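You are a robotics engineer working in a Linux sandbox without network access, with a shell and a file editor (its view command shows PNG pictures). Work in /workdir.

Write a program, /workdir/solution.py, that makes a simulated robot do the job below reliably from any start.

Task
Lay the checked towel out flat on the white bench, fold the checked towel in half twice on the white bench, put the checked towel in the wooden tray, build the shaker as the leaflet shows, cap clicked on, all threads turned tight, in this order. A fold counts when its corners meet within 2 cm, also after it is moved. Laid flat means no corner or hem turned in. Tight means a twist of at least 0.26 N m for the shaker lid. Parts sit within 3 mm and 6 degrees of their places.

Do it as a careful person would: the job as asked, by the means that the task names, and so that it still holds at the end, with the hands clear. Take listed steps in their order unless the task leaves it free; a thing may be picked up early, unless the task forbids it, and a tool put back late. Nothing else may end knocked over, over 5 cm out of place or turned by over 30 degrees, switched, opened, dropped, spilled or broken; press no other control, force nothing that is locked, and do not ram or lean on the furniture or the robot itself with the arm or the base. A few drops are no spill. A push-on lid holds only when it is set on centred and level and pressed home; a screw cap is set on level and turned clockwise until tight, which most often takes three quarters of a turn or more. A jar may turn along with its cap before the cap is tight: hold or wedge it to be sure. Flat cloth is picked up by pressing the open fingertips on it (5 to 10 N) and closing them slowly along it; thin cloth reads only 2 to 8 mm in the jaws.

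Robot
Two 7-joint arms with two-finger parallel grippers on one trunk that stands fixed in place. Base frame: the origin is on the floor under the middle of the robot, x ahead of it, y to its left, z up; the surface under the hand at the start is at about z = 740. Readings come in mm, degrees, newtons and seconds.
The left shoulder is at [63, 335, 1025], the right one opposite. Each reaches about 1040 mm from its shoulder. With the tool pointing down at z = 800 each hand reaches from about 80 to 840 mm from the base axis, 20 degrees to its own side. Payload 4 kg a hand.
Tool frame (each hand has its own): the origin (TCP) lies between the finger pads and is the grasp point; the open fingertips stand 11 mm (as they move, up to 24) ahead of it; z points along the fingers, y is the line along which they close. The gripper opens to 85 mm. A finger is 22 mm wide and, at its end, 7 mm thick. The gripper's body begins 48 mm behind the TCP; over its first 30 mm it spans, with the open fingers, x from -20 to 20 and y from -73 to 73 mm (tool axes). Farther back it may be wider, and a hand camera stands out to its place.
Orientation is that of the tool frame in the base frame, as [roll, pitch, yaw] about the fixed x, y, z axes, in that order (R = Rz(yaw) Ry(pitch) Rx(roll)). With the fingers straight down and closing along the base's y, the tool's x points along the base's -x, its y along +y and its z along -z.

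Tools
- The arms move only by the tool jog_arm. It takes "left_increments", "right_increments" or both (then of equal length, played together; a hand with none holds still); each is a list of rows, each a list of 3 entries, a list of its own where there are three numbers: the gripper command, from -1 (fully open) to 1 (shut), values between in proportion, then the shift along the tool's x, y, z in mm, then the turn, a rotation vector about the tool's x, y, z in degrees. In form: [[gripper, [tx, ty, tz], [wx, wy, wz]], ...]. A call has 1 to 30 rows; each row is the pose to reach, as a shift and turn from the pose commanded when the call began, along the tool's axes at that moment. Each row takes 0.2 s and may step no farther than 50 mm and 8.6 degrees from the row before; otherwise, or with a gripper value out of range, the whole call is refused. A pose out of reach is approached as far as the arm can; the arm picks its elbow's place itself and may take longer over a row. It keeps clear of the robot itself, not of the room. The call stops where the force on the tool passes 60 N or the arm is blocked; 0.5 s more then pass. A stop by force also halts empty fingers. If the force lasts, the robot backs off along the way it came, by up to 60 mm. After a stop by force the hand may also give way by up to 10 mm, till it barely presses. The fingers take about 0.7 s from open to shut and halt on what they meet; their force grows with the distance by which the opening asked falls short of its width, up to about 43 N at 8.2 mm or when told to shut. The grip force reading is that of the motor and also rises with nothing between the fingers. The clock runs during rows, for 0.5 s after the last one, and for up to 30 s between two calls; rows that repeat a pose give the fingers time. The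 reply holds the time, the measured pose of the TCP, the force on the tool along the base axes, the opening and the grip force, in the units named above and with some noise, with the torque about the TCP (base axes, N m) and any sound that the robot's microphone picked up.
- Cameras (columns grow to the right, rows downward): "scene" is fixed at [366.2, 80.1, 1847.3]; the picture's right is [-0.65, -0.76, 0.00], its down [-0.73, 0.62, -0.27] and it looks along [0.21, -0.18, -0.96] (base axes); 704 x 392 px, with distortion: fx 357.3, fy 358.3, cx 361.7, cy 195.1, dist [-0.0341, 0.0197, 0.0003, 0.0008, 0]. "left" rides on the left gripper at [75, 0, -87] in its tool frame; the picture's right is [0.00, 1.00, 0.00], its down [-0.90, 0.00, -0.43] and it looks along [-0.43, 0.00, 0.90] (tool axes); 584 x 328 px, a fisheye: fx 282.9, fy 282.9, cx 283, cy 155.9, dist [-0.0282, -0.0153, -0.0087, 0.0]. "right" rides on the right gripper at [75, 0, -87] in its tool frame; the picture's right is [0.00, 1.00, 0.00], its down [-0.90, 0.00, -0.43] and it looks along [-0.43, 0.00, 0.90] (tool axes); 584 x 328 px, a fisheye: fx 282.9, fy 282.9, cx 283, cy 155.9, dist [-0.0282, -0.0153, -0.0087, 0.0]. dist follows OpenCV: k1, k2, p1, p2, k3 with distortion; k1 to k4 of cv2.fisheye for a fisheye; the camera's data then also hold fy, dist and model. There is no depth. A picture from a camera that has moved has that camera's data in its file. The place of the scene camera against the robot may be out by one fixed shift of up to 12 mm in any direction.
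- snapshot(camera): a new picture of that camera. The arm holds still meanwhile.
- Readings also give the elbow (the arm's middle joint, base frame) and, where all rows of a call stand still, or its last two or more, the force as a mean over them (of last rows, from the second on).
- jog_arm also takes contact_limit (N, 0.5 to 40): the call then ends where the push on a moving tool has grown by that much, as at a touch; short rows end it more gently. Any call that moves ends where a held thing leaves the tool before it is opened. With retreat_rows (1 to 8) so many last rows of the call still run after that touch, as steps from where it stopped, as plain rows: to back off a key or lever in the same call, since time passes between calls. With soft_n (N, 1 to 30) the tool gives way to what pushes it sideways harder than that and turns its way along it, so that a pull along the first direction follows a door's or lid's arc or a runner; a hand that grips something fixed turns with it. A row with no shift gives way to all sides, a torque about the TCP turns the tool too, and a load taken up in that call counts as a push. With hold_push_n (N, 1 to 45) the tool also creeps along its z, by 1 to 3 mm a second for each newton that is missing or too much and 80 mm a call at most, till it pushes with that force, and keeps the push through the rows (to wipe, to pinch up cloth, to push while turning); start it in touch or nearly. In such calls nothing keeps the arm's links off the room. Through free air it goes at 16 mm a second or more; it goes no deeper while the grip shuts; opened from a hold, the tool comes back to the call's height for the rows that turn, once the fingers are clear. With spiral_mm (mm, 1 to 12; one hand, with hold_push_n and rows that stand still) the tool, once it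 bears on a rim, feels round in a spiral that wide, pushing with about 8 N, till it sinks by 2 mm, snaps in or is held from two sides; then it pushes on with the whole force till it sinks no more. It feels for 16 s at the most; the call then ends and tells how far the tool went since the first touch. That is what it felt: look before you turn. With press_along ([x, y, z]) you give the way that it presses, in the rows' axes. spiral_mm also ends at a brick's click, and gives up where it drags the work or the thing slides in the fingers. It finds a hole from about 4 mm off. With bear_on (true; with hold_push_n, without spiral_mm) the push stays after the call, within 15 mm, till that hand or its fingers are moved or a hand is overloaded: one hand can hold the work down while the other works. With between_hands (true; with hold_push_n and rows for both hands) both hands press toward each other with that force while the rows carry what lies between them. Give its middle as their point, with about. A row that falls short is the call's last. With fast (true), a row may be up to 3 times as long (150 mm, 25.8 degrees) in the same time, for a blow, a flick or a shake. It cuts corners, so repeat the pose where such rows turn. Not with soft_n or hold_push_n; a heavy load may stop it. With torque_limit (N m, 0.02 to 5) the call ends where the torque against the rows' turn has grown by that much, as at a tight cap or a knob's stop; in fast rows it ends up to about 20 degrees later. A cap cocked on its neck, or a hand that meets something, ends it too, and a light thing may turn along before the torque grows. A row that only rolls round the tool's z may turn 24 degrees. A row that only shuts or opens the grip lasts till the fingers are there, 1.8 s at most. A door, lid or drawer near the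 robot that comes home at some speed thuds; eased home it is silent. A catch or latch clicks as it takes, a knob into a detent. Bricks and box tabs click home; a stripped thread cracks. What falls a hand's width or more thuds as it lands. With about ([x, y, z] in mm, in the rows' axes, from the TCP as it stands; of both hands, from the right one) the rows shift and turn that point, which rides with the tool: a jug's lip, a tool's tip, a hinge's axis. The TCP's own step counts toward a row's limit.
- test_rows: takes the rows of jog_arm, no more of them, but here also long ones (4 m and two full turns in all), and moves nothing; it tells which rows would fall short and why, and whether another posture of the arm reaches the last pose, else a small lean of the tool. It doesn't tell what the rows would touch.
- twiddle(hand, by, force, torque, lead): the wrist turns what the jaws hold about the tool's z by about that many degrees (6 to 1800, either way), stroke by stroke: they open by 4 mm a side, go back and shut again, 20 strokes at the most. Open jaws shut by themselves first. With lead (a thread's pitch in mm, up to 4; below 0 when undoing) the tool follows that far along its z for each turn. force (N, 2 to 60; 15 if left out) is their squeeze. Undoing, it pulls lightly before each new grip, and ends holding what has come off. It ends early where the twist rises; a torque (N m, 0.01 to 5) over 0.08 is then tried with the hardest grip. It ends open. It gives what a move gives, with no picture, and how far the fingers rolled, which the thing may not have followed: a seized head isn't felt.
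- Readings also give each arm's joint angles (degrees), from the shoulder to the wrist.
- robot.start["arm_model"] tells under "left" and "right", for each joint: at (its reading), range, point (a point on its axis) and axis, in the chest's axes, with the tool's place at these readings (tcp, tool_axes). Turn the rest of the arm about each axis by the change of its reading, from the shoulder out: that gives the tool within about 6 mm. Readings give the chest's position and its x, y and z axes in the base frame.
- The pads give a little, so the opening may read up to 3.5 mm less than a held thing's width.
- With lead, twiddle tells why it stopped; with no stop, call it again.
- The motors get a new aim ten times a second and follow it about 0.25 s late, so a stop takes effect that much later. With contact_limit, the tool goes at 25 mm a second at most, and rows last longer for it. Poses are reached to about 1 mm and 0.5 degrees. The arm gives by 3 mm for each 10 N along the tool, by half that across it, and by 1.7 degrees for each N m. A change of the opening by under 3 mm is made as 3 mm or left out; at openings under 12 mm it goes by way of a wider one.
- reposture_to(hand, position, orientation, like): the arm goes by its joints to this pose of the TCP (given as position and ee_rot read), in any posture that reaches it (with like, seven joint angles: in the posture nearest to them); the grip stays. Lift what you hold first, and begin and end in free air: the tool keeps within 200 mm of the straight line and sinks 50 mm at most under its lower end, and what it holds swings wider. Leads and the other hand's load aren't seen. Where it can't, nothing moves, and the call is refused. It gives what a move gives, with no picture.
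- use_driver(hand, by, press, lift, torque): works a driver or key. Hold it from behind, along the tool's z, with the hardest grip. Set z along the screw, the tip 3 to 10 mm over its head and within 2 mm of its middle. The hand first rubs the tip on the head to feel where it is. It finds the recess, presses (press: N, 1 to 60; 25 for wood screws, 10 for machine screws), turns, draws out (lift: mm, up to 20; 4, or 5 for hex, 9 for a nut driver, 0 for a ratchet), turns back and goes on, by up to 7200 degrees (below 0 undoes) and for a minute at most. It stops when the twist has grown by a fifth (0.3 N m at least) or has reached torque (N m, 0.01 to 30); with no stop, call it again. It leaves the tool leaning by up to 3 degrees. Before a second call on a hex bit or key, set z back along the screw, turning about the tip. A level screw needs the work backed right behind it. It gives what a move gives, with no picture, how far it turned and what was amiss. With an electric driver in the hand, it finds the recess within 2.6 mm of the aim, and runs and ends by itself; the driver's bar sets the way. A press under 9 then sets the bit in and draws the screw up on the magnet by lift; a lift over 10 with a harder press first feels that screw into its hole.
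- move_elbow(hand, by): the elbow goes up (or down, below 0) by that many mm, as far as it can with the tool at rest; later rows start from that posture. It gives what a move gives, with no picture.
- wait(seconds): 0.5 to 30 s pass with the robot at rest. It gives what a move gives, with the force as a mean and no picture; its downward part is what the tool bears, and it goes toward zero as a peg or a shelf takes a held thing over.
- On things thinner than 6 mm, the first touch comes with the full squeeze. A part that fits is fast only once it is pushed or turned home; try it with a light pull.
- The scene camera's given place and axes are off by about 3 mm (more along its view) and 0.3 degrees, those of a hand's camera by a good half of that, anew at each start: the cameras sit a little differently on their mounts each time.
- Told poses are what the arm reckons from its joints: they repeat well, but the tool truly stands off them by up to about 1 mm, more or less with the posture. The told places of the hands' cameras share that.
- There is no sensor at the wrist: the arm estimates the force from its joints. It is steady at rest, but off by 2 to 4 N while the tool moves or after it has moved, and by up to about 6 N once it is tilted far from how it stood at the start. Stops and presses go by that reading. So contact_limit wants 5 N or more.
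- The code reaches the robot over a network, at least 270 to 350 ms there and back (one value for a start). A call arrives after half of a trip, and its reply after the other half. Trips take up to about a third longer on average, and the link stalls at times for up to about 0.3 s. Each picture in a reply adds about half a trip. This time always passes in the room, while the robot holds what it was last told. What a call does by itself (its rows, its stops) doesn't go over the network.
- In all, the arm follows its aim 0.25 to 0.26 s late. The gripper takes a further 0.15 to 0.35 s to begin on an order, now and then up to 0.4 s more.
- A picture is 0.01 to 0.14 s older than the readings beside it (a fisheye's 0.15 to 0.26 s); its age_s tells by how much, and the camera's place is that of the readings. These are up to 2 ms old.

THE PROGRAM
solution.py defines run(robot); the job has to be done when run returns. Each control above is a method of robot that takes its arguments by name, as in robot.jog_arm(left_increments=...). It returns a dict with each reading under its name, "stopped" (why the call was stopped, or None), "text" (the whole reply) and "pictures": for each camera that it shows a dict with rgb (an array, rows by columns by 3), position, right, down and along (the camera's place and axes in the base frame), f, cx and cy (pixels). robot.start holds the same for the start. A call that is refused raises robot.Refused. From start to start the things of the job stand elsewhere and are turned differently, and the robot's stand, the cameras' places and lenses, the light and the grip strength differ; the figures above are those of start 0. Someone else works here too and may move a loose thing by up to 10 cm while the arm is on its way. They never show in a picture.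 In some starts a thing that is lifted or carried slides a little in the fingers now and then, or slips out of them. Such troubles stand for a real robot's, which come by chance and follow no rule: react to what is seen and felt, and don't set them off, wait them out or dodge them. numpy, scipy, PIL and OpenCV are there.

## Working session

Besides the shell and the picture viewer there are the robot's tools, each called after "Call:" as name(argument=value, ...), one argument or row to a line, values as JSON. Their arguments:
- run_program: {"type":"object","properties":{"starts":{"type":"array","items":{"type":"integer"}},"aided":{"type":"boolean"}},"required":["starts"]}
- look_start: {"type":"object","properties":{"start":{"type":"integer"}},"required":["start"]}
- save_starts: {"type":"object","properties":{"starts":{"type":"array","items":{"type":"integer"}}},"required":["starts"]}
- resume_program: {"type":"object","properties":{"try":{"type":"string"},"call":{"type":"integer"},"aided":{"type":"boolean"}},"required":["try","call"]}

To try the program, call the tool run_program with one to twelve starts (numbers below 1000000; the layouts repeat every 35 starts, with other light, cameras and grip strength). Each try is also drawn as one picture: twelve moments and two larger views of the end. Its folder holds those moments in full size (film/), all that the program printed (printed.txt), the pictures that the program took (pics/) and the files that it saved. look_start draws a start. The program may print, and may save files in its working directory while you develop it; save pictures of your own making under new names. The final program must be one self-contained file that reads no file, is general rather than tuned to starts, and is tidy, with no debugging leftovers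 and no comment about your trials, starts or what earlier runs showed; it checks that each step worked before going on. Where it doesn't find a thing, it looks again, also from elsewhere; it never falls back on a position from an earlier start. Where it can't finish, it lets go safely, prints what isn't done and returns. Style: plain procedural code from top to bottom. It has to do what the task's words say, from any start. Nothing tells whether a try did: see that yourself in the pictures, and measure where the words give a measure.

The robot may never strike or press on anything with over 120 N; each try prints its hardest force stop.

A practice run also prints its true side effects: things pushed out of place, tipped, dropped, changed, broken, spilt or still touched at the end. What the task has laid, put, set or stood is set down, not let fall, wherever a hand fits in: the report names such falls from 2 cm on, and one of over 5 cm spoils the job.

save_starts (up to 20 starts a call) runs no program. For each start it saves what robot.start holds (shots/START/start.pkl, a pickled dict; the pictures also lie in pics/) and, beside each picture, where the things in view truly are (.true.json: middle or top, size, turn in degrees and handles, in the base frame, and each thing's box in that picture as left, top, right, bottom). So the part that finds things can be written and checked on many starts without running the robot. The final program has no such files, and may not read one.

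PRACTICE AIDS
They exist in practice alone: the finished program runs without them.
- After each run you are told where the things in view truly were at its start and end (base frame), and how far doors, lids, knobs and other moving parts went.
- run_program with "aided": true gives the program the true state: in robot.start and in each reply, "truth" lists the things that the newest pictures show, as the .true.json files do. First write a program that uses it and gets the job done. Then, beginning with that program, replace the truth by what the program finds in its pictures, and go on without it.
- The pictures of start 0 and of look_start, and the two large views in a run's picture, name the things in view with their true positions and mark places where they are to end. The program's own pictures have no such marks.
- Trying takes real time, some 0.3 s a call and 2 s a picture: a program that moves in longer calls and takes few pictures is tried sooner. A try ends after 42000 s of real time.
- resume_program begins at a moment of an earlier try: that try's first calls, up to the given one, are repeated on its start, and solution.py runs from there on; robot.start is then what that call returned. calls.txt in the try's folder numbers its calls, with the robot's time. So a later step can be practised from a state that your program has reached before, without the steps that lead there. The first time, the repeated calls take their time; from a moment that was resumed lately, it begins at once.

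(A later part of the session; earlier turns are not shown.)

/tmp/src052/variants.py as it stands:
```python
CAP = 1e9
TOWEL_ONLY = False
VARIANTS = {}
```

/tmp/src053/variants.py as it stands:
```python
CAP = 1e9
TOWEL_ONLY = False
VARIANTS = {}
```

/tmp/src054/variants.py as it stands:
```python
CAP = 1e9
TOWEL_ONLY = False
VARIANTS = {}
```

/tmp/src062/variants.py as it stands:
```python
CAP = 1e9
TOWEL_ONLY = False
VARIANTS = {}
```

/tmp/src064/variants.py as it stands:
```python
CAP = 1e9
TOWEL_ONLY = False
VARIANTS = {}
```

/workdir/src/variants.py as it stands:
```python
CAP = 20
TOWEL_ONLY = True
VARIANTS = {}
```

Call:
run_program(
  starts=[1198,1158,2220,3044,1168,1177,72,1041,3010,3029,1023,3011],
  aided=true,
)

```text
start 1198: the program ran to its end; ended at 24 s after 9 calls; force stops 0; side effects: none; picture: runs/067_start1198/film.png
truly, at the start (base frame, mm): checked towel middle [604.0, -120.0, 743.0], its own corners [[397.0, 43.0, 744.0], [636.0, -129.0, 743.0], [773.0, -298.0, 741.0], [538.0, -103.0, 742.0]], 57% lying open; white bench top [730.0, 210.0, 740.0], turned -90.0 degrees; linen tray top [602.0, 245.0, 746.0], turned -100.0 degrees; shaker bottle middle [773.0, -424.0, 769.0], turned -79.0 degrees; wire mixing ball middle [499.0, -334.0, 767.0], turned -71.0 degrees; strainer middle [768.0, -340.0, 759.0], turned 55.0 degrees; carry ring middle [558.0, -402.0, 752.0], turned -90.0 degrees; shaker lid middle [417.0, -445.0, 763.0], turned -110.0 degrees; spout cap middle [637.0, -384.0, 758.0], turned -10.0 degrees; grey draining board middle [560.0, -360.0, 746.0], turned -90.0 degrees
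truly, at the end (base frame, mm): checked towel middle [604.0, -120.0, 743.0], its own corners [[397.0, 43.0, 744.0], [636.0, -129.0, 743.0], [773.0, -298.0, 741.0], [538.0, -103.0, 742.0]], 57% lying open; white bench top [730.0, 210.0, 740.0], turned -90.0 degrees; linen tray top [602.0, 245.0, 746.0], turned -100.0 degrees; shaker bottle middle [773.0, -424.0, 769.0], turned -79.0 degrees; wire mixing ball middle [499.0, -334.0, 767.0], turned -71.0 degrees; strainer middle [768.0, -340.0, 759.0], turned 55.0 degrees; carry ring middle [558.0, -402.0, 752.0], turned -90.0 degrees; shaker lid middle [417.0, -445.0, 763.0], turned -110.0 degrees; spout cap middle [637.0, -384.0, 758.0], turned -10.0 degrees; wooden tray middle [602.0, 245.0, 752.0], turned -100.0 degrees; grey draining board middle [560.0, -360.0, 746.0], turned -90.0 degrees; pink t-shirt middle [571.0, 483.0, 773.0], its own corners (two of the hem, then the upper outer ends) [[566.0, 484.0, 768.0], [570.0, 457.0, 741.0], [589.0, 532.0, 741.0], [615.0, 384.0, 741.0]], the middle of its top edge [643.0, 473.0, 742.0], 18% lying open; shaker leaflet middle [932.0, -222.0, 873.0], turned -85.0 degrees

start 1158: the program ran to its end; ended at 21 s after 11 calls; force stops 0; side effects: none; picture: runs/067_start1158/film.png
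truly, at the start (base frame, mm): checked towel middle [604.0, -120.0, 743.0], its own corners [[397.0, 43.0, 744.0], [636.0, -129.0, 743.0], [773.0, -298.0, 741.0], [538.0, -103.0, 742.0]], 57% lying open; white bench top [730.0, 210.0, 740.0], turned -90.0 degrees; linen tray top [582.0, 166.0, 746.0], turned -87.0 degrees; shaker bottle middle [689.0, -421.0, 823.0], turned 116.0 degrees; wire mixing ball middle [470.0, -318.0, 768.0], turned -90.0 degrees; strainer middle [560.0, -318.0, 767.0], turned -90.0 degrees; carry ring middle [558.0, -402.0, 752.0], turned -90.0 degrees; shaker lid middle [448.0, -444.0, 765.0], turned 37.0 degrees; spout cap middle [461.0, -243.0, 750.0], turned -18.0 degrees; wooden tray middle [582.0, 166.0, 752.0], turned -87.0 degrees; grey draining board middle [560.0, -360.0, 746.0], turned -90.0 degrees
truly, at the end (base frame, mm): checked towel middle [604.0, -120.0, 743.0], its own corners [[397.0, 43.0, 744.0], [636.0, -129.0, 743.0], [773.0, -298.0, 741.0], [538.0, -103.0, 742.0]], 57% lying open; white bench top [730.0, 210.0, 740.0], turned -90.0 degrees; linen tray top [582.0, 166.0, 746.0], turned -87.0 degrees; shaker bottle middle [689.0, -421.0, 823.0], turned 116.0 degrees; wire mixing ball middle [470.0, -318.0, 768.0], turned -90.0 degrees; strainer middle [560.0, -318.0, 767.0], turned -90.0 degrees; carry ring middle [558.0, -402.0, 752.0], turned -90.0 degrees; shaker lid middle [448.0, -444.0, 765.0], turned 37.0 degrees; spout cap middle [461.0, -243.0, 750.0], turned -18.0 degrees; wooden tray middle [582.0, 166.0, 752.0], turned -87.0 degrees; grey draining board middle [560.0, -360.0, 746.0], turned -90.0 degrees; pink t-shirt middle [571.0, 483.0, 773.0], its own corners (two of the hem, then the upper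 outer ends) [[566.0, 484.0, 768.0], [570.0, 457.0, 741.0], [589.0, 532.0, 741.0], [615.0, 384.0, 741.0]], the middle of its top edge [643.0, 473.0, 742.0], 18% lying open; shaker leaflet middle [938.0, -147.0, 873.0], turned -93.0 degrees

start 2220: the program ran to its end; ended at 23 s after 8 calls; force stops 0; side effects: none; picture: runs/067_start2220/film.png
truly, at the start (base frame, mm): checked towel middle [604.0, -170.0, 743.0], its own corners [[397.0, -7.0, 744.0], [636.0, -179.0, 743.0], [773.0, -348.0, 741.0], [538.0, -153.0, 742.0]], 57% lying open; white bench top [730.0, 160.0, 740.0], turned -90.0 degrees; linen tray top [640.0, 185.0, 746.0], turned -77.0 degrees; shaker bottle middle [650.0, -448.0, 823.0], turned -90.0 degrees; wire mixing ball middle [756.0, -411.0, 759.0], turned -92.0 degrees; strainer middle [560.0, -368.0, 767.0], turned -90.0 degrees; carry ring middle [558.0, -452.0, 752.0], turned -90.0 degrees; shaker lid middle [444.0, -499.0, 764.0], turned -94.0 degrees; spout cap middle [645.0, -368.0, 758.0], turned -90.0 degrees
truly, at the end (base frame, mm): checked towel middle [604.0, -170.0, 743.0], its own corners [[397.0, -7.0, 744.0], [636.0, -179.0, 743.0], [773.0, -348.0, 741.0], [538.0, -153.0, 742.0]], 57% lying open; white bench top [730.0, 160.0, 740.0], turned -90.0 degrees; linen tray top [640.0, 185.0, 746.0], turned -77.0 degrees; shaker bottle middle [650.0, -448.0, 823.0], turned -90.0 degrees; wire mixing ball middle [756.0, -411.0, 759.0], turned -92.0 degrees; strainer middle [560.0, -368.0, 767.0], turned -90.0 degrees; carry ring middle [558.0, -452.0, 752.0], turned -90.0 degrees; shaker lid middle [444.0, -499.0, 764.0], turned -94.0 degrees; spout cap middle [645.0, -368.0, 758.0],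 turned -90.0 degrees; grey draining board middle [560.0, -410.0, 746.0], turned -90.0 degrees; wooden tray middle [640.0, 185.0, 752.0], turned -77.0 degrees; shaker leaflet middle [918.0, -273.0, 873.0], turned -88.0 degrees

start 3044: the program ran to its end; ended at 21 s after 8 calls; force stops 0; side effects: none; picture: runs/067_start3044/film.png
truly, at the start (base frame, mm): checked towel middle [604.0, -70.0, 743.0], its own corners [[397.0, 93.0, 744.0], [636.0, -79.0, 743.0], [773.0, -248.0, 741.0], [538.0, -53.0, 742.0]], 57% lying open; white bench top [730.0, 260.0, 740.0], turned -90.0 degrees; linen tray top [663.0, 295.0, 746.0], turned -90.0 degrees; shaker bottle middle [677.0, -331.0, 823.0], turned 180.0 degrees; wire mixing ball middle [470.0, -268.0, 768.0], turned -90.0 degrees; strainer middle [560.0, -268.0, 767.0], turned -90.0 degrees; carry ring middle [533.0, -394.0, 751.0], turned -104.0 degrees; shaker lid middle [422.0, -365.0, 765.0], turned -90.0 degrees; wooden tray middle [663.0, 295.0, 752.0], turned -90.0 degrees; freezer door middle [-8.0, -548.0, 1265.0], turned to 0.0 degrees (shut 0.0, open 112.0)
truly, at the end (base frame, mm): checked towel middle [604.0, -70.0, 743.0], its own corners [[397.0, 93.0, 744.0], [636.0, -79.0, 743.0], [773.0, -248.0, 741.0], [538.0, -53.0, 742.0]], 57% lying open; white bench top [730.0, 260.0, 740.0], turned -90.0 degrees; linen tray top [663.0, 295.0, 746.0], turned -90.0 degrees; shaker bottle middle [677.0, -331.0, 823.0], turned 180.0 degrees; wire mixing ball middle [470.0, -268.0, 768.0], turned -90.0 degrees; strainer middle [560.0, -268.0, 767.0], turned -90.0 degrees; carry ring middle [533.0, -394.0, 751.0], turned -104.0 degrees; shaker lid middle [422.0, -365.0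, 765.0], turned -90.0 degrees; spout cap middle [726.0, -392.0, 750.0], turned -20.0 degrees; grey draining board middle [560.0, -310.0, 746.0], turned -90.0 degrees; wooden tray middle [663.0, 295.0, 752.0], turned -90.0 degrees; shaker leaflet middle [932.0, -193.0, 873.0], turned -89.0 degrees
truly, parts that move: freezer door turns from 0 (shut) to 112 (open) degrees: 0 at the start, 0 to 0 on the way, 0 at the end

start 1168: the program ran to its end; ended at 21 s after 8 calls; force stops 0; side effects: none; picture: runs/067_start1168/film.png
truly, at the start (base frame, mm): checked towel middle [504.0, -120.0, 743.0], its own corners [[297.0, 43.0, 744.0], [536.0, -129.0, 743.0], [673.0, -298.0, 741.0], [438.0, -103.0, 742.0]], 57% lying open; white bench top [630.0, 210.0, 740.0], turned -90.0 degrees; linen tray top [523.0, 216.0, 746.0], turned -93.0 degrees; shaker bottle middle [707.0, -437.0, 769.0], turned 82.0 degrees; wire mixing ball middle [370.0, -318.0, 768.0], turned -90.0 degrees; strainer middle [630.0, -366.0, 759.0], turned 91.0 degrees; carry ring middle [458.0, -402.0, 752.0], turned -90.0 degrees; shaker lid middle [362.0, -402.0, 767.0], turned -90.0 degrees; spout cap middle [296.0, -473.0, 750.0], turned -153.0 degrees; grey draining board middle [460.0, -360.0, 746.0], turned -90.0 degrees; wooden tray middle [523.0, 216.0, 752.0], turned -93.0 degrees
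truly, at the end (base frame, mm): checked towel middle [504.0, -120.0, 743.0], its own corners [[297.0, 43.0, 744.0], [536.0, -129.0, 743.0], [673.0, -298.0, 741.0], [438.0, -103.0, 742.0]], 57% lying open; white bench top [630.0, 210.0, 740.0], turned -90.0 degrees; linen tray top [523.0, 216.0, 746.0], turned -93.0 degrees; shaker bottle middle [707.0, -437.0, 769.0], turned 82.0 degrees; wire mixing ball middle [370.0, -318.0, 768.0], turned -90.0 degrees; strainer middle [630.0, -366.0, 759.0], turned 91.0 degrees; carry ring middle [458.0, -402.0, 752.0], turned -90.0 degrees; shaker lid middle [362.0, -402.0, 767.0], turned -90.0 degrees; spout cap middle [296.0, -473.0, 750.0], turned -153.0 degrees; wooden tray middle [523.0, 216.0, 752.0], turned -93.0 degrees; grey draining board middle [460.0, -360.0, 746.0], turned -90.0 degrees; shaker leaflet middle [826.0, -210.0, 873.0], turned -96.0 degrees; pink t-shirt middle [471.0, 483.0, 773.0], its own corners (two of the hem, then the upper outer ends) [[466.0, 485.0, 768.0], [470.0, 457.0, 741.0], [489.0, 532.0, 741.0], [515.0, 384.0, 741.0]], the middle of its top edge [543.0, 473.0, 742.0], 18% lying open

start 1177: the program ran to its end; ended at 26 s after 9 calls; force stops 0; side effects: none; picture: runs/067_start1177/film.png
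truly, at the start (base frame, mm): checked towel middle [562.0, -138.0, 743.0], its own corners [[353.0, 22.0, 744.0], [594.0, -147.0, 743.0], [734.0, -314.0, 741.0], [496.0, -122.0, 742.0]], 58% lying open; white bench top [680.0, 160.0, 740.0], turned -90.0 degrees; linen tray top [575.0, 164.0, 746.0], turned -91.0 degrees; shaker bottle middle [600.0, -448.0, 823.0], turned -90.0 degrees; wire mixing ball middle [420.0, -368.0, 768.0], turned -90.0 degrees; strainer middle [705.0, -408.0, 759.0], turned 55.0 degrees; carry ring middle [508.0, -452.0, 752.0], turned -90.0 degrees; shaker lid middle [389.0, -451.0, 767.0], turned -157.0 degrees; spout cap middle [474.0, -383.0, 758.0], turned -126.0 degrees; grey draining board middle [510.0, -410.0, 746.0], turned -90.0 degrees; wooden tray middle [575.0, 164.0, 752.0], turned -91.0 degrees
truly, at the end (base frame, mm): checked towel middle [562.0, -138.0, 743.0], its own corners [[353.0, 22.0, 744.0], [594.0, -147.0, 743.0], [734.0, -314.0, 741.0], [496.0, -122.0, 742.0]], 58% lying open; white bench top [680.0, 160.0, 740.0], turned -90.0 degrees; linen tray top [575.0, 164.0, 746.0], turned -91.0 degrees; shaker bottle middle [600.0, -448.0, 823.0], turned -90.0 degrees; wire mixing ball middle [420.0, -368.0, 768.0], turned -90.0 degrees; strainer middle [705.0, -408.0, 759.0], turned 55.0 degrees; carry ring middle [508.0, -452.0, 752.0], turned -90.0 degrees; shaker lid middle [389.0, -451.0, 767.0], turned -157.0 degrees; spout cap middle [474.0, -383.0, 758.0], turned -126.0 degrees; wooden tray middle [575.0, 164.0, 752.0], turned -91.0 degrees; grey draining board middle [510.0, -410.0, 746.0], turned -90.0 degrees; pink t-shirt middle [521.0, 433.0, 773.0], its own corners (two of the hem, then the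 upper outer ends) [[516.0, 434.0, 768.0], [520.0, 407.0, 741.0], [539.0, 482.0, 741.0], [565.0, 334.0, 741.0]], the middle of its top edge [593.0, 423.0, 742.0], 18% lying open

start 72: the program ran to its end; ended at 23 s after 11 calls; force stops 0; side effects: none; picture: runs/067_start72/film.png
truly, at the start (base frame, mm): checked towel middle [604.0, -220.0, 743.0], its own corners [[397.0, -57.0, 744.0], [636.0, -229.0, 743.0], [773.0, -398.0, 741.0], [538.0, -203.0, 742.0]], 57% lying open; white bench top [730.0, 110.0, 740.0], turned -90.0 degrees; linen tray top [698.0, 137.0, 746.0], turned -99.0 degrees; shaker bottle middle [668.0, -516.0, 823.0], turned -124.0 degrees; wire mixing ball middle [470.0, -418.0, 768.0], turned -90.0 degrees; strainer middle [560.0, -418.0, 767.0], turned -90.0 degrees; carry ring middle [558.0, -502.0, 752.0], turned -90.0 degrees; shaker lid middle [427.0, -483.0, 767.0], turned -173.0 degrees; spout cap middle [472.0, -562.0, 750.0], turned -161.0 degrees; grey draining board middle [560.0, -460.0, 746.0], turned -90.0 degrees
truly, at the end (base frame, mm): checked towel middle [604.0, -220.0, 743.0], its own corners [[397.0, -57.0, 744.0], [636.0, -229.0, 743.0], [773.0, -398.0, 741.0], [538.0, -203.0, 742.0]], 57% lying open; white bench top [730.0, 110.0, 740.0], turned -90.0 degrees; linen tray top [698.0, 137.0, 746.0], turned -99.0 degrees; shaker bottle middle [668.0, -516.0, 823.0], turned -124.0 degrees; wire mixing ball middle [470.0, -418.0, 768.0], turned -90.0 degrees; strainer middle [560.0, -418.0, 767.0], turned -90.0 degrees; carry ring middle [558.0, -502.0, 752.0], turned -90.0 degrees; shaker lid middle [427.0, -483.0, 767.0], turned -173.0 degrees; spout cap middle [472.0, -562.0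, 750.0], turned -161.0 degrees; grey draining board middle [560.0, -460.0, 746.0], turned -90.0 degrees; wooden tray middle [698.0, 137.0, 752.0], turned -99.0 degrees; pink t-shirt middle [571.0, 383.0, 773.0], its own corners (two of the hem, then the upper outer ends) [[566.0, 384.0, 768.0], [570.0, 357.0, 741.0], [589.0, 432.0, 741.0], [615.0, 284.0, 741.0]], the middle of its top edge [643.0, 373.0, 742.0], 18% lying open; shaker leaflet middle [943.0, -322.0, 873.0], turned -91.0 degrees

start 1041: the program ran to its end; ended at 26 s after 12 calls; force stops 0; side effects: none; picture: runs/067_start1041/film.png
truly, at the start (base frame, mm): checked towel middle [604.0, -170.0, 743.0], its own corners [[397.0, -7.0, 744.0], [636.0, -179.0, 743.0], [773.0, -348.0, 741.0], [538.0, -153.0, 742.0]], 57% lying open; white bench top [730.0, 160.0, 740.0], turned -90.0 degrees; linen tray top [629.0, 145.0, 746.0], turned -72.0 degrees; shaker bottle middle [647.0, -391.0, 823.0], turned -14.0 degrees; wire mixing ball middle [472.0, -365.0, 768.0], turned -90.0 degrees; strainer middle [562.0, -365.0, 767.0], turned -90.0 degrees; carry ring middle [558.0, -485.0, 752.0], turned -104.0 degrees; shaker lid middle [422.0, -439.0, 766.0], turned -97.0 degrees; spout cap middle [749.0, -394.0, 750.0], turned -164.0 degrees; grey draining board middle [562.0, -407.0, 746.0], turned -90.0 degrees
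truly, at the end (base frame, mm): checked towel middle [604.0, -170.0, 743.0], its own corners [[397.0, -7.0, 744.0], [636.0, -179.0, 743.0], [773.0, -348.0, 741.0], [538.0, -153.0, 742.0]], 57% lying open; white bench top [730.0, 160.0, 740.0], turned -90.0 degrees; linen tray top [629.0, 145.0, 746.0], turned -72.0 degrees; shaker bottle middle [647.0, -391.0, 823.0], turned -14.0 degrees; wire mixing ball middle [472.0, -365.0, 768.0], turned -90.0 degrees; strainer middle [562.0, -365.0, 767.0], turned -90.0 degrees; carry ring middle [558.0, -485.0, 752.0], turned -104.0 degrees; shaker lid middle [422.0, -439.0, 766.0], turned -97.0 degrees; spout cap middle [749.0, -394.0, 750.0], turned -164.0 degrees; wooden tray middle [629.0, 145.0, 752.0], turned -72.0 degrees; grey draining board middle [562.0, -407.0, 746.0], turned -90.0 degrees; pink t-shirt middle [571.0, 433.0, 773.0], its own corners (two of the hem, then the upper outer ends) [[566.0, 434.0, 768.0], [570.0, 407.0, 741.0], [589.0, 482.0, 741.0], [615.0, 334.0, 741.0]], the middle of its top edge [643.0, 423.0, 742.0], 18% lying open

start 3010: the program ran to its end; ended at 21 s after 9 calls; force stops 0; side effects: none; picture: runs/067_start3010/film.png
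truly, at the start (base frame, mm): checked towel middle [554.0, -120.0, 743.0], its own corners [[347.0, 43.0, 744.0], [586.0, -129.0, 743.0], [723.0, -298.0, 741.0], [488.0, -103.0, 742.0]], 57% lying open; white bench top [680.0, 210.0, 740.0], turned -90.0 degrees; linen tray top [576.0, 215.0, 746.0], turned -75.0 degrees; shaker bottle middle [656.0, -438.0, 823.0], turned -16.0 degrees; wire mixing ball middle [441.0, -326.0, 768.0], turned -88.0 degrees; strainer middle [531.0, -323.0, 767.0], turned -88.0 degrees; carry ring middle [533.0, -407.0, 752.0], turned -88.0 degrees; shaker lid middle [409.0, -460.0, 764.0], turned -154.0 degrees; spout cap middle [663.0, -356.0, 758.0], turned 114.0 degrees; grey draining board middle [533.0, -365.0, 746.0], turned -88.0 degrees
truly, at the end (base frame, mm): checked towel middle [554.0, -120.0, 743.0], its own corners [[347.0, 43.0, 744.0], [586.0, -129.0, 743.0], [723.0, -298.0, 741.0], [488.0, -103.0, 742.0]], 57% lying open; white bench top [680.0, 210.0, 740.0], turned -90.0 degrees; linen tray top [576.0, 215.0, 746.0], turned -75.0 degrees; shaker bottle middle [656.0, -438.0, 823.0], turned -16.0 degrees; wire mixing ball middle [441.0, -326.0, 768.0], turned -88.0 degrees; strainer middle [531.0, -323.0, 767.0], turned -88.0 degrees; carry ring middle [533.0, -407.0, 752.0], turned -88.0 degrees; shaker lid middle [409.0, -460.0, 764.0], turned -154.0 degrees; spout cap middle [663.0, -356.0, 758.0], turned 114.0 degrees; wooden tray middle [576.0, 215.0, 752.0], turned -75.0 degrees; pink t-shirt middle [521.0, 483.0, 773.0], its own corners (two of the hem, then the upper outer ends) [[516.0, 484.0, 768.0], [520.0, 457.0, 741.0], [539.0, 532.0, 741.0], [565.0, 384.0, 741.0]], the middle of its top edge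 [593.0, 473.0, 742.0], 18% lying open; grey draining board middle [533.0, -365.0, 746.0], turned -88.0 degrees; shaker leaflet middle [896.0, -166.0, 873.0], turned -96.0 degrees

start 3029: the program ran to its end; ended at 26 s after 9 calls; force stops 0; side effects: none; picture: runs/067_start3029/film.png
truly, at the start (base frame, mm): checked towel middle [554.0, -170.0, 743.0], its own corners [[347.0, -7.0, 744.0], [586.0, -179.0, 743.0], [723.0, -348.0, 741.0], [488.0, -153.0, 742.0]], 57% lying open; white bench top [680.0, 160.0, 740.0], turned -90.0 degrees; linen tray top [593.0, 160.0, 746.0], turned -98.0 degrees; shaker bottle middle [600.0, -448.0, 823.0], turned -90.0 degrees; wire mixing ball middle [391.0, -287.0, 759.0], turned -95.0 degrees; strainer middle [499.0, -430.0, 767.0], turned 33.0 degrees; carry ring middle [707.0, -427.0, 744.0], turned -93.0 degrees; shaker lid middle [412.0, -452.0, 767.0], turned -90.0 degrees; spout cap middle [595.0, -368.0, 758.0], turned -90.0 degrees; wooden tray middle [593.0, 160.0, 752.0], turned -98.0 degrees; grey draining board middle [510.0, -410.0, 746.0], turned -90.0 degrees
truly, at the end (base frame, mm): checked towel middle [554.0, -170.0, 743.0], its own corners [[347.0, -7.0, 744.0], [586.0, -179.0, 743.0], [723.0, -348.0, 741.0], [488.0, -153.0, 742.0]], 57% lying open; white bench top [680.0, 160.0, 740.0], turned -90.0 degrees; linen tray top [593.0, 160.0, 746.0], turned -98.0 degrees; shaker bottle middle [600.0, -448.0, 823.0], turned -90.0 degrees; wire mixing ball middle [391.0, -287.0, 759.0], turned -95.0 degrees; strainer middle [499.0, -430.0, 767.0], turned 33.0 degrees; carry ring middle [707.0, -427.0, 744.0], turned -93.0 degrees; shaker lid middle [412.0, -452.0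, 767.0], turned -90.0 degrees; spout cap middle [595.0, -368.0, 758.0], turned -90.0 degrees; wooden tray middle [593.0, 160.0, 752.0], turned -98.0 degrees; grey draining board middle [510.0, -410.0, 746.0], turned -90.0 degrees; pink t-shirt middle [521.0, 433.0, 773.0], its own corners (two of the hem, then the upper outer ends) [[516.0, 434.0, 768.0], [520.0, 407.0, 741.0], [539.0, 482.0, 741.0], [565.0, 334.0, 741.0]], the middle of its top edge [593.0, 423.0, 742.0], 18% lying open

start 1023: the program ran to its end; ended at 20 s after 11 calls; force stops 0; side effects: none; picture: runs/067_start1023/film.png
truly, at the start (base frame, mm): checked towel middle [604.0, -120.0, 743.0], its own corners [[397.0, 43.0, 744.0], [636.0, -129.0, 743.0], [773.0, -298.0, 741.0], [538.0, -103.0, 742.0]], 57% lying open; white bench top [730.0, 210.0, 740.0], turned -90.0 degrees; linen tray top [602.0, 245.0, 746.0], turned -100.0 degrees; shaker bottle middle [773.0, -424.0, 769.0], turned -79.0 degrees; wire mixing ball middle [499.0, -334.0, 767.0], turned -71.0 degrees; strainer middle [768.0, -340.0, 759.0], turned 55.0 degrees; carry ring middle [558.0, -402.0, 752.0], turned -90.0 degrees; shaker lid middle [417.0, -445.0, 763.0], turned -110.0 degrees; spout cap middle [637.0, -384.0, 758.0], turned -10.0 degrees; grey draining board middle [560.0, -360.0, 746.0], turned -90.0 degrees; wooden tray middle [602.0, 245.0, 752.0], turned -100.0 degrees
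truly, at the end (base frame, mm): checked towel middle [604.0, -120.0, 743.0], its own corners [[397.0, 43.0, 744.0], [636.0, -129.0, 743.0], [773.0, -298.0, 741.0], [538.0, -103.0, 742.0]], 57% lying open; white bench top [730.0, 210.0, 740.0], turned -90.0 degrees; linen tray top [602.0, 245.0, 746.0], turned -100.0 degrees; shaker bottle middle [773.0, -424.0, 769.0], turned -79.0 degrees; wire mixing ball middle [499.0, -334.0, 767.0], turned -71.0 degrees; strainer middle [768.0, -340.0, 759.0], turned 55.0 degrees; carry ring middle [558.0, -402.0, 752.0], turned -90.0 degrees; shaker lid middle [417.0, -445.0, 763.0], turned -110.0 degrees; spout cap middle [637.0, -384.0, 758.0], turned -10.0 degrees; wooden tray middle [602.0, 245.0, 752.0], turned -100.0 degrees; grey draining board middle [560.0, -360.0, 746.0], turned -90.0 degrees; shaker leaflet middle [932.0, -222.0, 873.0], turned -85.0 degrees; pink t-shirt middle [571.0, 483.0, 773.0], its own corners (two of the hem, then the upper outer ends) [[566.0, 485.0, 768.0], [570.0, 457.0, 741.0], [589.0, 532.0, 741.0], [615.0, 384.0, 741.0]], the middle of its top edge [643.0, 473.0, 742.0], 18% lying open

start 3011: the program ran to its end; ended at 26 s after 12 calls; force stops 0; side effects: none; picture: runs/067_start3011/film.png
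truly, at the start (base frame, mm): checked towel middle [604.0, -120.0, 743.0], its own corners [[397.0, 43.0, 744.0], [636.0, -129.0, 743.0], [773.0, -298.0, 741.0], [538.0, -103.0, 742.0]], 57% lying open; white bench top [730.0, 210.0, 740.0], turned -90.0 degrees; linen tray top [608.0, 223.0, 746.0], turned -98.0 degrees; shaker bottle middle [650.0, -398.0, 823.0], turned -90.0 degrees; wire mixing ball middle [470.0, -318.0, 768.0], turned -90.0 degrees; strainer middle [560.0, -318.0, 767.0], turned -90.0 degrees; carry ring middle [558.0, -402.0, 752.0], turned -90.0 degrees; shaker lid middle [446.0, -442.0, 765.0], turned -126.0 degrees; spout cap middle [748.0, -433.0, 750.0], turned 161.0 degrees; grey draining board middle [560.0, -360.0, 746.0], turned -90.0 degrees
truly, at the end (base frame, mm): checked towel middle [604.0, -120.0, 743.0], its own corners [[397.0, 43.0, 744.0], [636.0, -129.0, 743.0], [773.0, -298.0, 741.0], [538.0, -103.0, 742.0]], 57% lying open; white bench top [730.0, 210.0, 740.0], turned -90.0 degrees; linen tray top [608.0, 223.0, 746.0], turned -98.0 degrees; shaker bottle middle [650.0, -398.0, 823.0], turned -90.0 degrees; wire mixing ball middle [470.0, -318.0, 768.0], turned -90.0 degrees; strainer middle [560.0, -318.0, 767.0], turned -90.0 degrees; carry ring middle [558.0, -402.0, 752.0], turned -90.0 degrees; shaker lid middle [446.0, -442.0, 765.0], turned -126.0 degrees; spout cap middle [748.0, -433.0, 750.0], turned 161.0 degrees; wooden tray middle [608.0, 223.0, 752.0], turned -98.0 degrees; grey draining board middle [560.0, -360.0, 746.0], turned -90.0 degrees; pink t-shirt middle [571.0, 483.0, 773.0], its own corners (two of the hem, then the upper outer ends) [[566.0, 484.0, 768.0], [570.0, 457.0, 741.0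], [589.0, 532.0, 741.0], [615.0, 384.0, 741.0]], the middle of its top edge [643.0, 473.0, 742.0], 18% lying open; shaker leaflet middle [938.0, -220.0, 873.0], turned -84.0 degrees
```

```bash
cd /workdir && grep -h "!!" runs/067*/log.txt | cut -c1-110 | sort | uniq -c; grep -h "draw_elbow_in\|hover/swing" runs/067*/log.txt | grep " r \[" | sed 's/.* q /q /' | cut -c1-120; printf 'CAP = 1e9\nTOWEL_ONLY = False\nVARIANTS = {}\n' > src/variants.py; python3 build.py final; python3 /tmp/names.py | grep -v unused; cp solution.py final_068.py; rm -rf /tmp/src068; cp -r src /tmp/src068
for f in $(grep -l SLIPPED runs/0[3-6]*/log.txt); do echo "$f | $(grep -B1 SLIPPED $f | grep -o ' r \[[^]]*\]\|SLIPPED.*' | tr '\n' ' ') | $(grep -h 'STEP end\|Trouble:\|!! CAP' $f | tail -1 | cut -c1-70)"; done
```

```text
     12     !! CAP
      9     !! right hand out of reach, approached as far as the arm can: row 1
q [-27, 18, -47, 84, 13, 83, 160] el [171, -395, 1425] find_scene/draw_elbow_in 
q [-6, 32, -2, 78, -25, 74, 102] el [278, -358, 1384] hover/swing 
q [-50, 14, -63, 81, 13, 92, 168] el [118, -411, 1434] find_scene/draw_elbow_in 
q [-9, 30, 0, 80, -26, 75, 107] el [267, -367, 1389] hover/swing 
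q [-56, 15, -69, 82, 14, 92, 167] el [112, -423, 1432] find_scene/draw_elbow_in 
q [-9, 31, -8, 80, -22, 72, 100] el [270, -370, 1388] hover/swing 
q [116, -12, 89, 88, 12, 92, 153] el [107, -399, 1437] find_scene/draw_elbow_in 
q [-9, 22, 0, 93, -26, 71, 109] el [215, -360, 1415] hover/swing 
q [-25, 18, -34, 88, 10, 77, 170] el [170, -388, 1427] find_scene/draw_elbow_in 
q [-10, 27, -1, 85, -26, 74, 107] el [250, -367, 1398] hover/swing 
q [-52, 16, -67, 82, 14, 92, 167] el [118, -420, 1432] find_scene/draw_elbow_in 
q [-6, 32, -1, 78, -25, 75, 103] el [278, -360, 1383] hover/swing 
q [-4, 53, 69, 46, -50, 102, -98] el [399, -360, 1273] draw_elbow_in/swing 
q [-9, 31, 0, 79, -26, 76, 107] el [272, -370, 1386] hover/swing 
q [-52, 3, -64, 89, 3, 89, 167] el [64, -349, 1445] find_scene/draw_elbow_in 
q [-12, 26, -6, 86, -23, 71, 104] el [242, -374, 1402] hover/swing 
q [-42, 9, -64, 88, 8, 88, 158] el [98, -376, 1441] find_scene/draw_elbow_in 
q [-6, 30, -1, 80, -25, 74, 103] el [268, -359, 1389] hover/swing 
q [-62, 13, -88, 87, 13, 92, 154] el [91, -413, 1436] find_scene/draw_elbow_in 
q [-13, 27, -2, 85, -25, 75, 110] el [246, -380, 1399] hover/swing 
q [6, 37, 81, 72, -37, 99, -98] el [319, -313, 1356] draw_elbow_in/swing 
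q [2, 31, -1, 78, -26, 72, 96] el [279, -328, 1384] hover/swing 
q [109, -11, 103, 90, 11, 87, 174] el [97, -398, 1439] find_scene/draw_elbow_in 
q [-16, 32, -1, 76, -24, 80, 112] el [274, -397, 1381] hover/swing 
1746 lines, longest 157
runs/030_start11/log.txt |  r [641.3, -318.6, 782.7] SLIPPED lid  |     >> STEP end 670.4
runs/030_start16/log.txt |  r [690.4, -258.9, 782.8] SLIPPED lid  |     >> STEP end 497.7
runs/030_start22/log.txt |  r [689.1, -215.5, 782.4] SLIPPED lid  | <run_path>.Trouble: the lid was not found
runs/030_start3/log.txt |  r [685.9, -210.0, 807.9] SLIPPED ring  | <run_path>.Trouble: the ring could not be picked up
runs/037_start1046/log.txt |  r [691.7, -245.9, 786.0] SLIPPED lid  | <run_path>.Trouble: the lid was not found
runs/037_start1048/log.txt |  r [579.4, -196.0, 947.5] SLIPPED lid  |     >> STEP end 529.3
runs/039_start1033/log.txt |  r [668.6, -206.4, 790.5] SLIPPED cap  | <run_path>.Trouble: the cap could not be picked up
runs/040_start1022/log.txt |  r [692.1, -194.3, 786.2] SLIPPED lid  |     >> STEP end 644.1
runs/040_start1043/log.txt | SLIPPED lid  r [689.1, -244.4, 869.7] SLIPPED lid  | <run_path>.Trouble: the lid was not found
runs/043_start1074/log.txt | SLIPPED lid  |     >> STEP end 702.6
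runs/043_start1083/log.txt |  r [579.8, -202.7, 943.9] SLIPPED ring  |     >> STEP end 727.5
runs/044_start1087/log.txt |  r [689.9, -297.6, 784.7] SLIPPED lid  |     >> STEP end 652.3
runs/044_start1088/log.txt |  r [579.3, -100.2, 944.2] SLIPPED ring  |     >> STEP end 692.9
runs/051_start1128/log.txt |  r [579.9, -100.6, 879.1] SLIPPED bottle  r [561.2, -260.3, 848.9] SLIPPED ring  |     >> STEP end 825.5
runs/052_start1129/log.txt |  r [642.2, -291.7, 780.1] SLIPPED ring  | <run_path>.Trouble: the ring was not found
runs/052_start1134/log.txt |  r [531.8, -99.4, 878.9] SLIPPED bottle  r [595.2, -239.1, 788.4] SLIPPED cap  |     >> STEP end 756.2
runs/053_start1145/log.txt |  r [578.8, -147.4, 943.6] SLIPPED ring  |     >> STEP end 693.5
runs/053_start1146/log.txt |  r [579.6, -149.7, 944.0] SLIPPED ring  r [690.8, -245.2, 785.6] SLIPPED lid  |     >> STEP end 697.1
runs/053_start1147/log.txt |  r [588.3, -54.3, 900.8] SLIPPED bottle  |     >> STEP end 698.3
runs/053_start1153/log.txt |  r [580.1, -201.2, 943.2] SLIPPED ring  |     >> STEP end 716.2
runs/063_start1188/log.txt |  r [689.0, -294.1, 784.2] SLIPPED lid  r [645.3, -294.9, 783.4] SLIPPED lid  | <run_path>.Trouble: the lid was not found
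```

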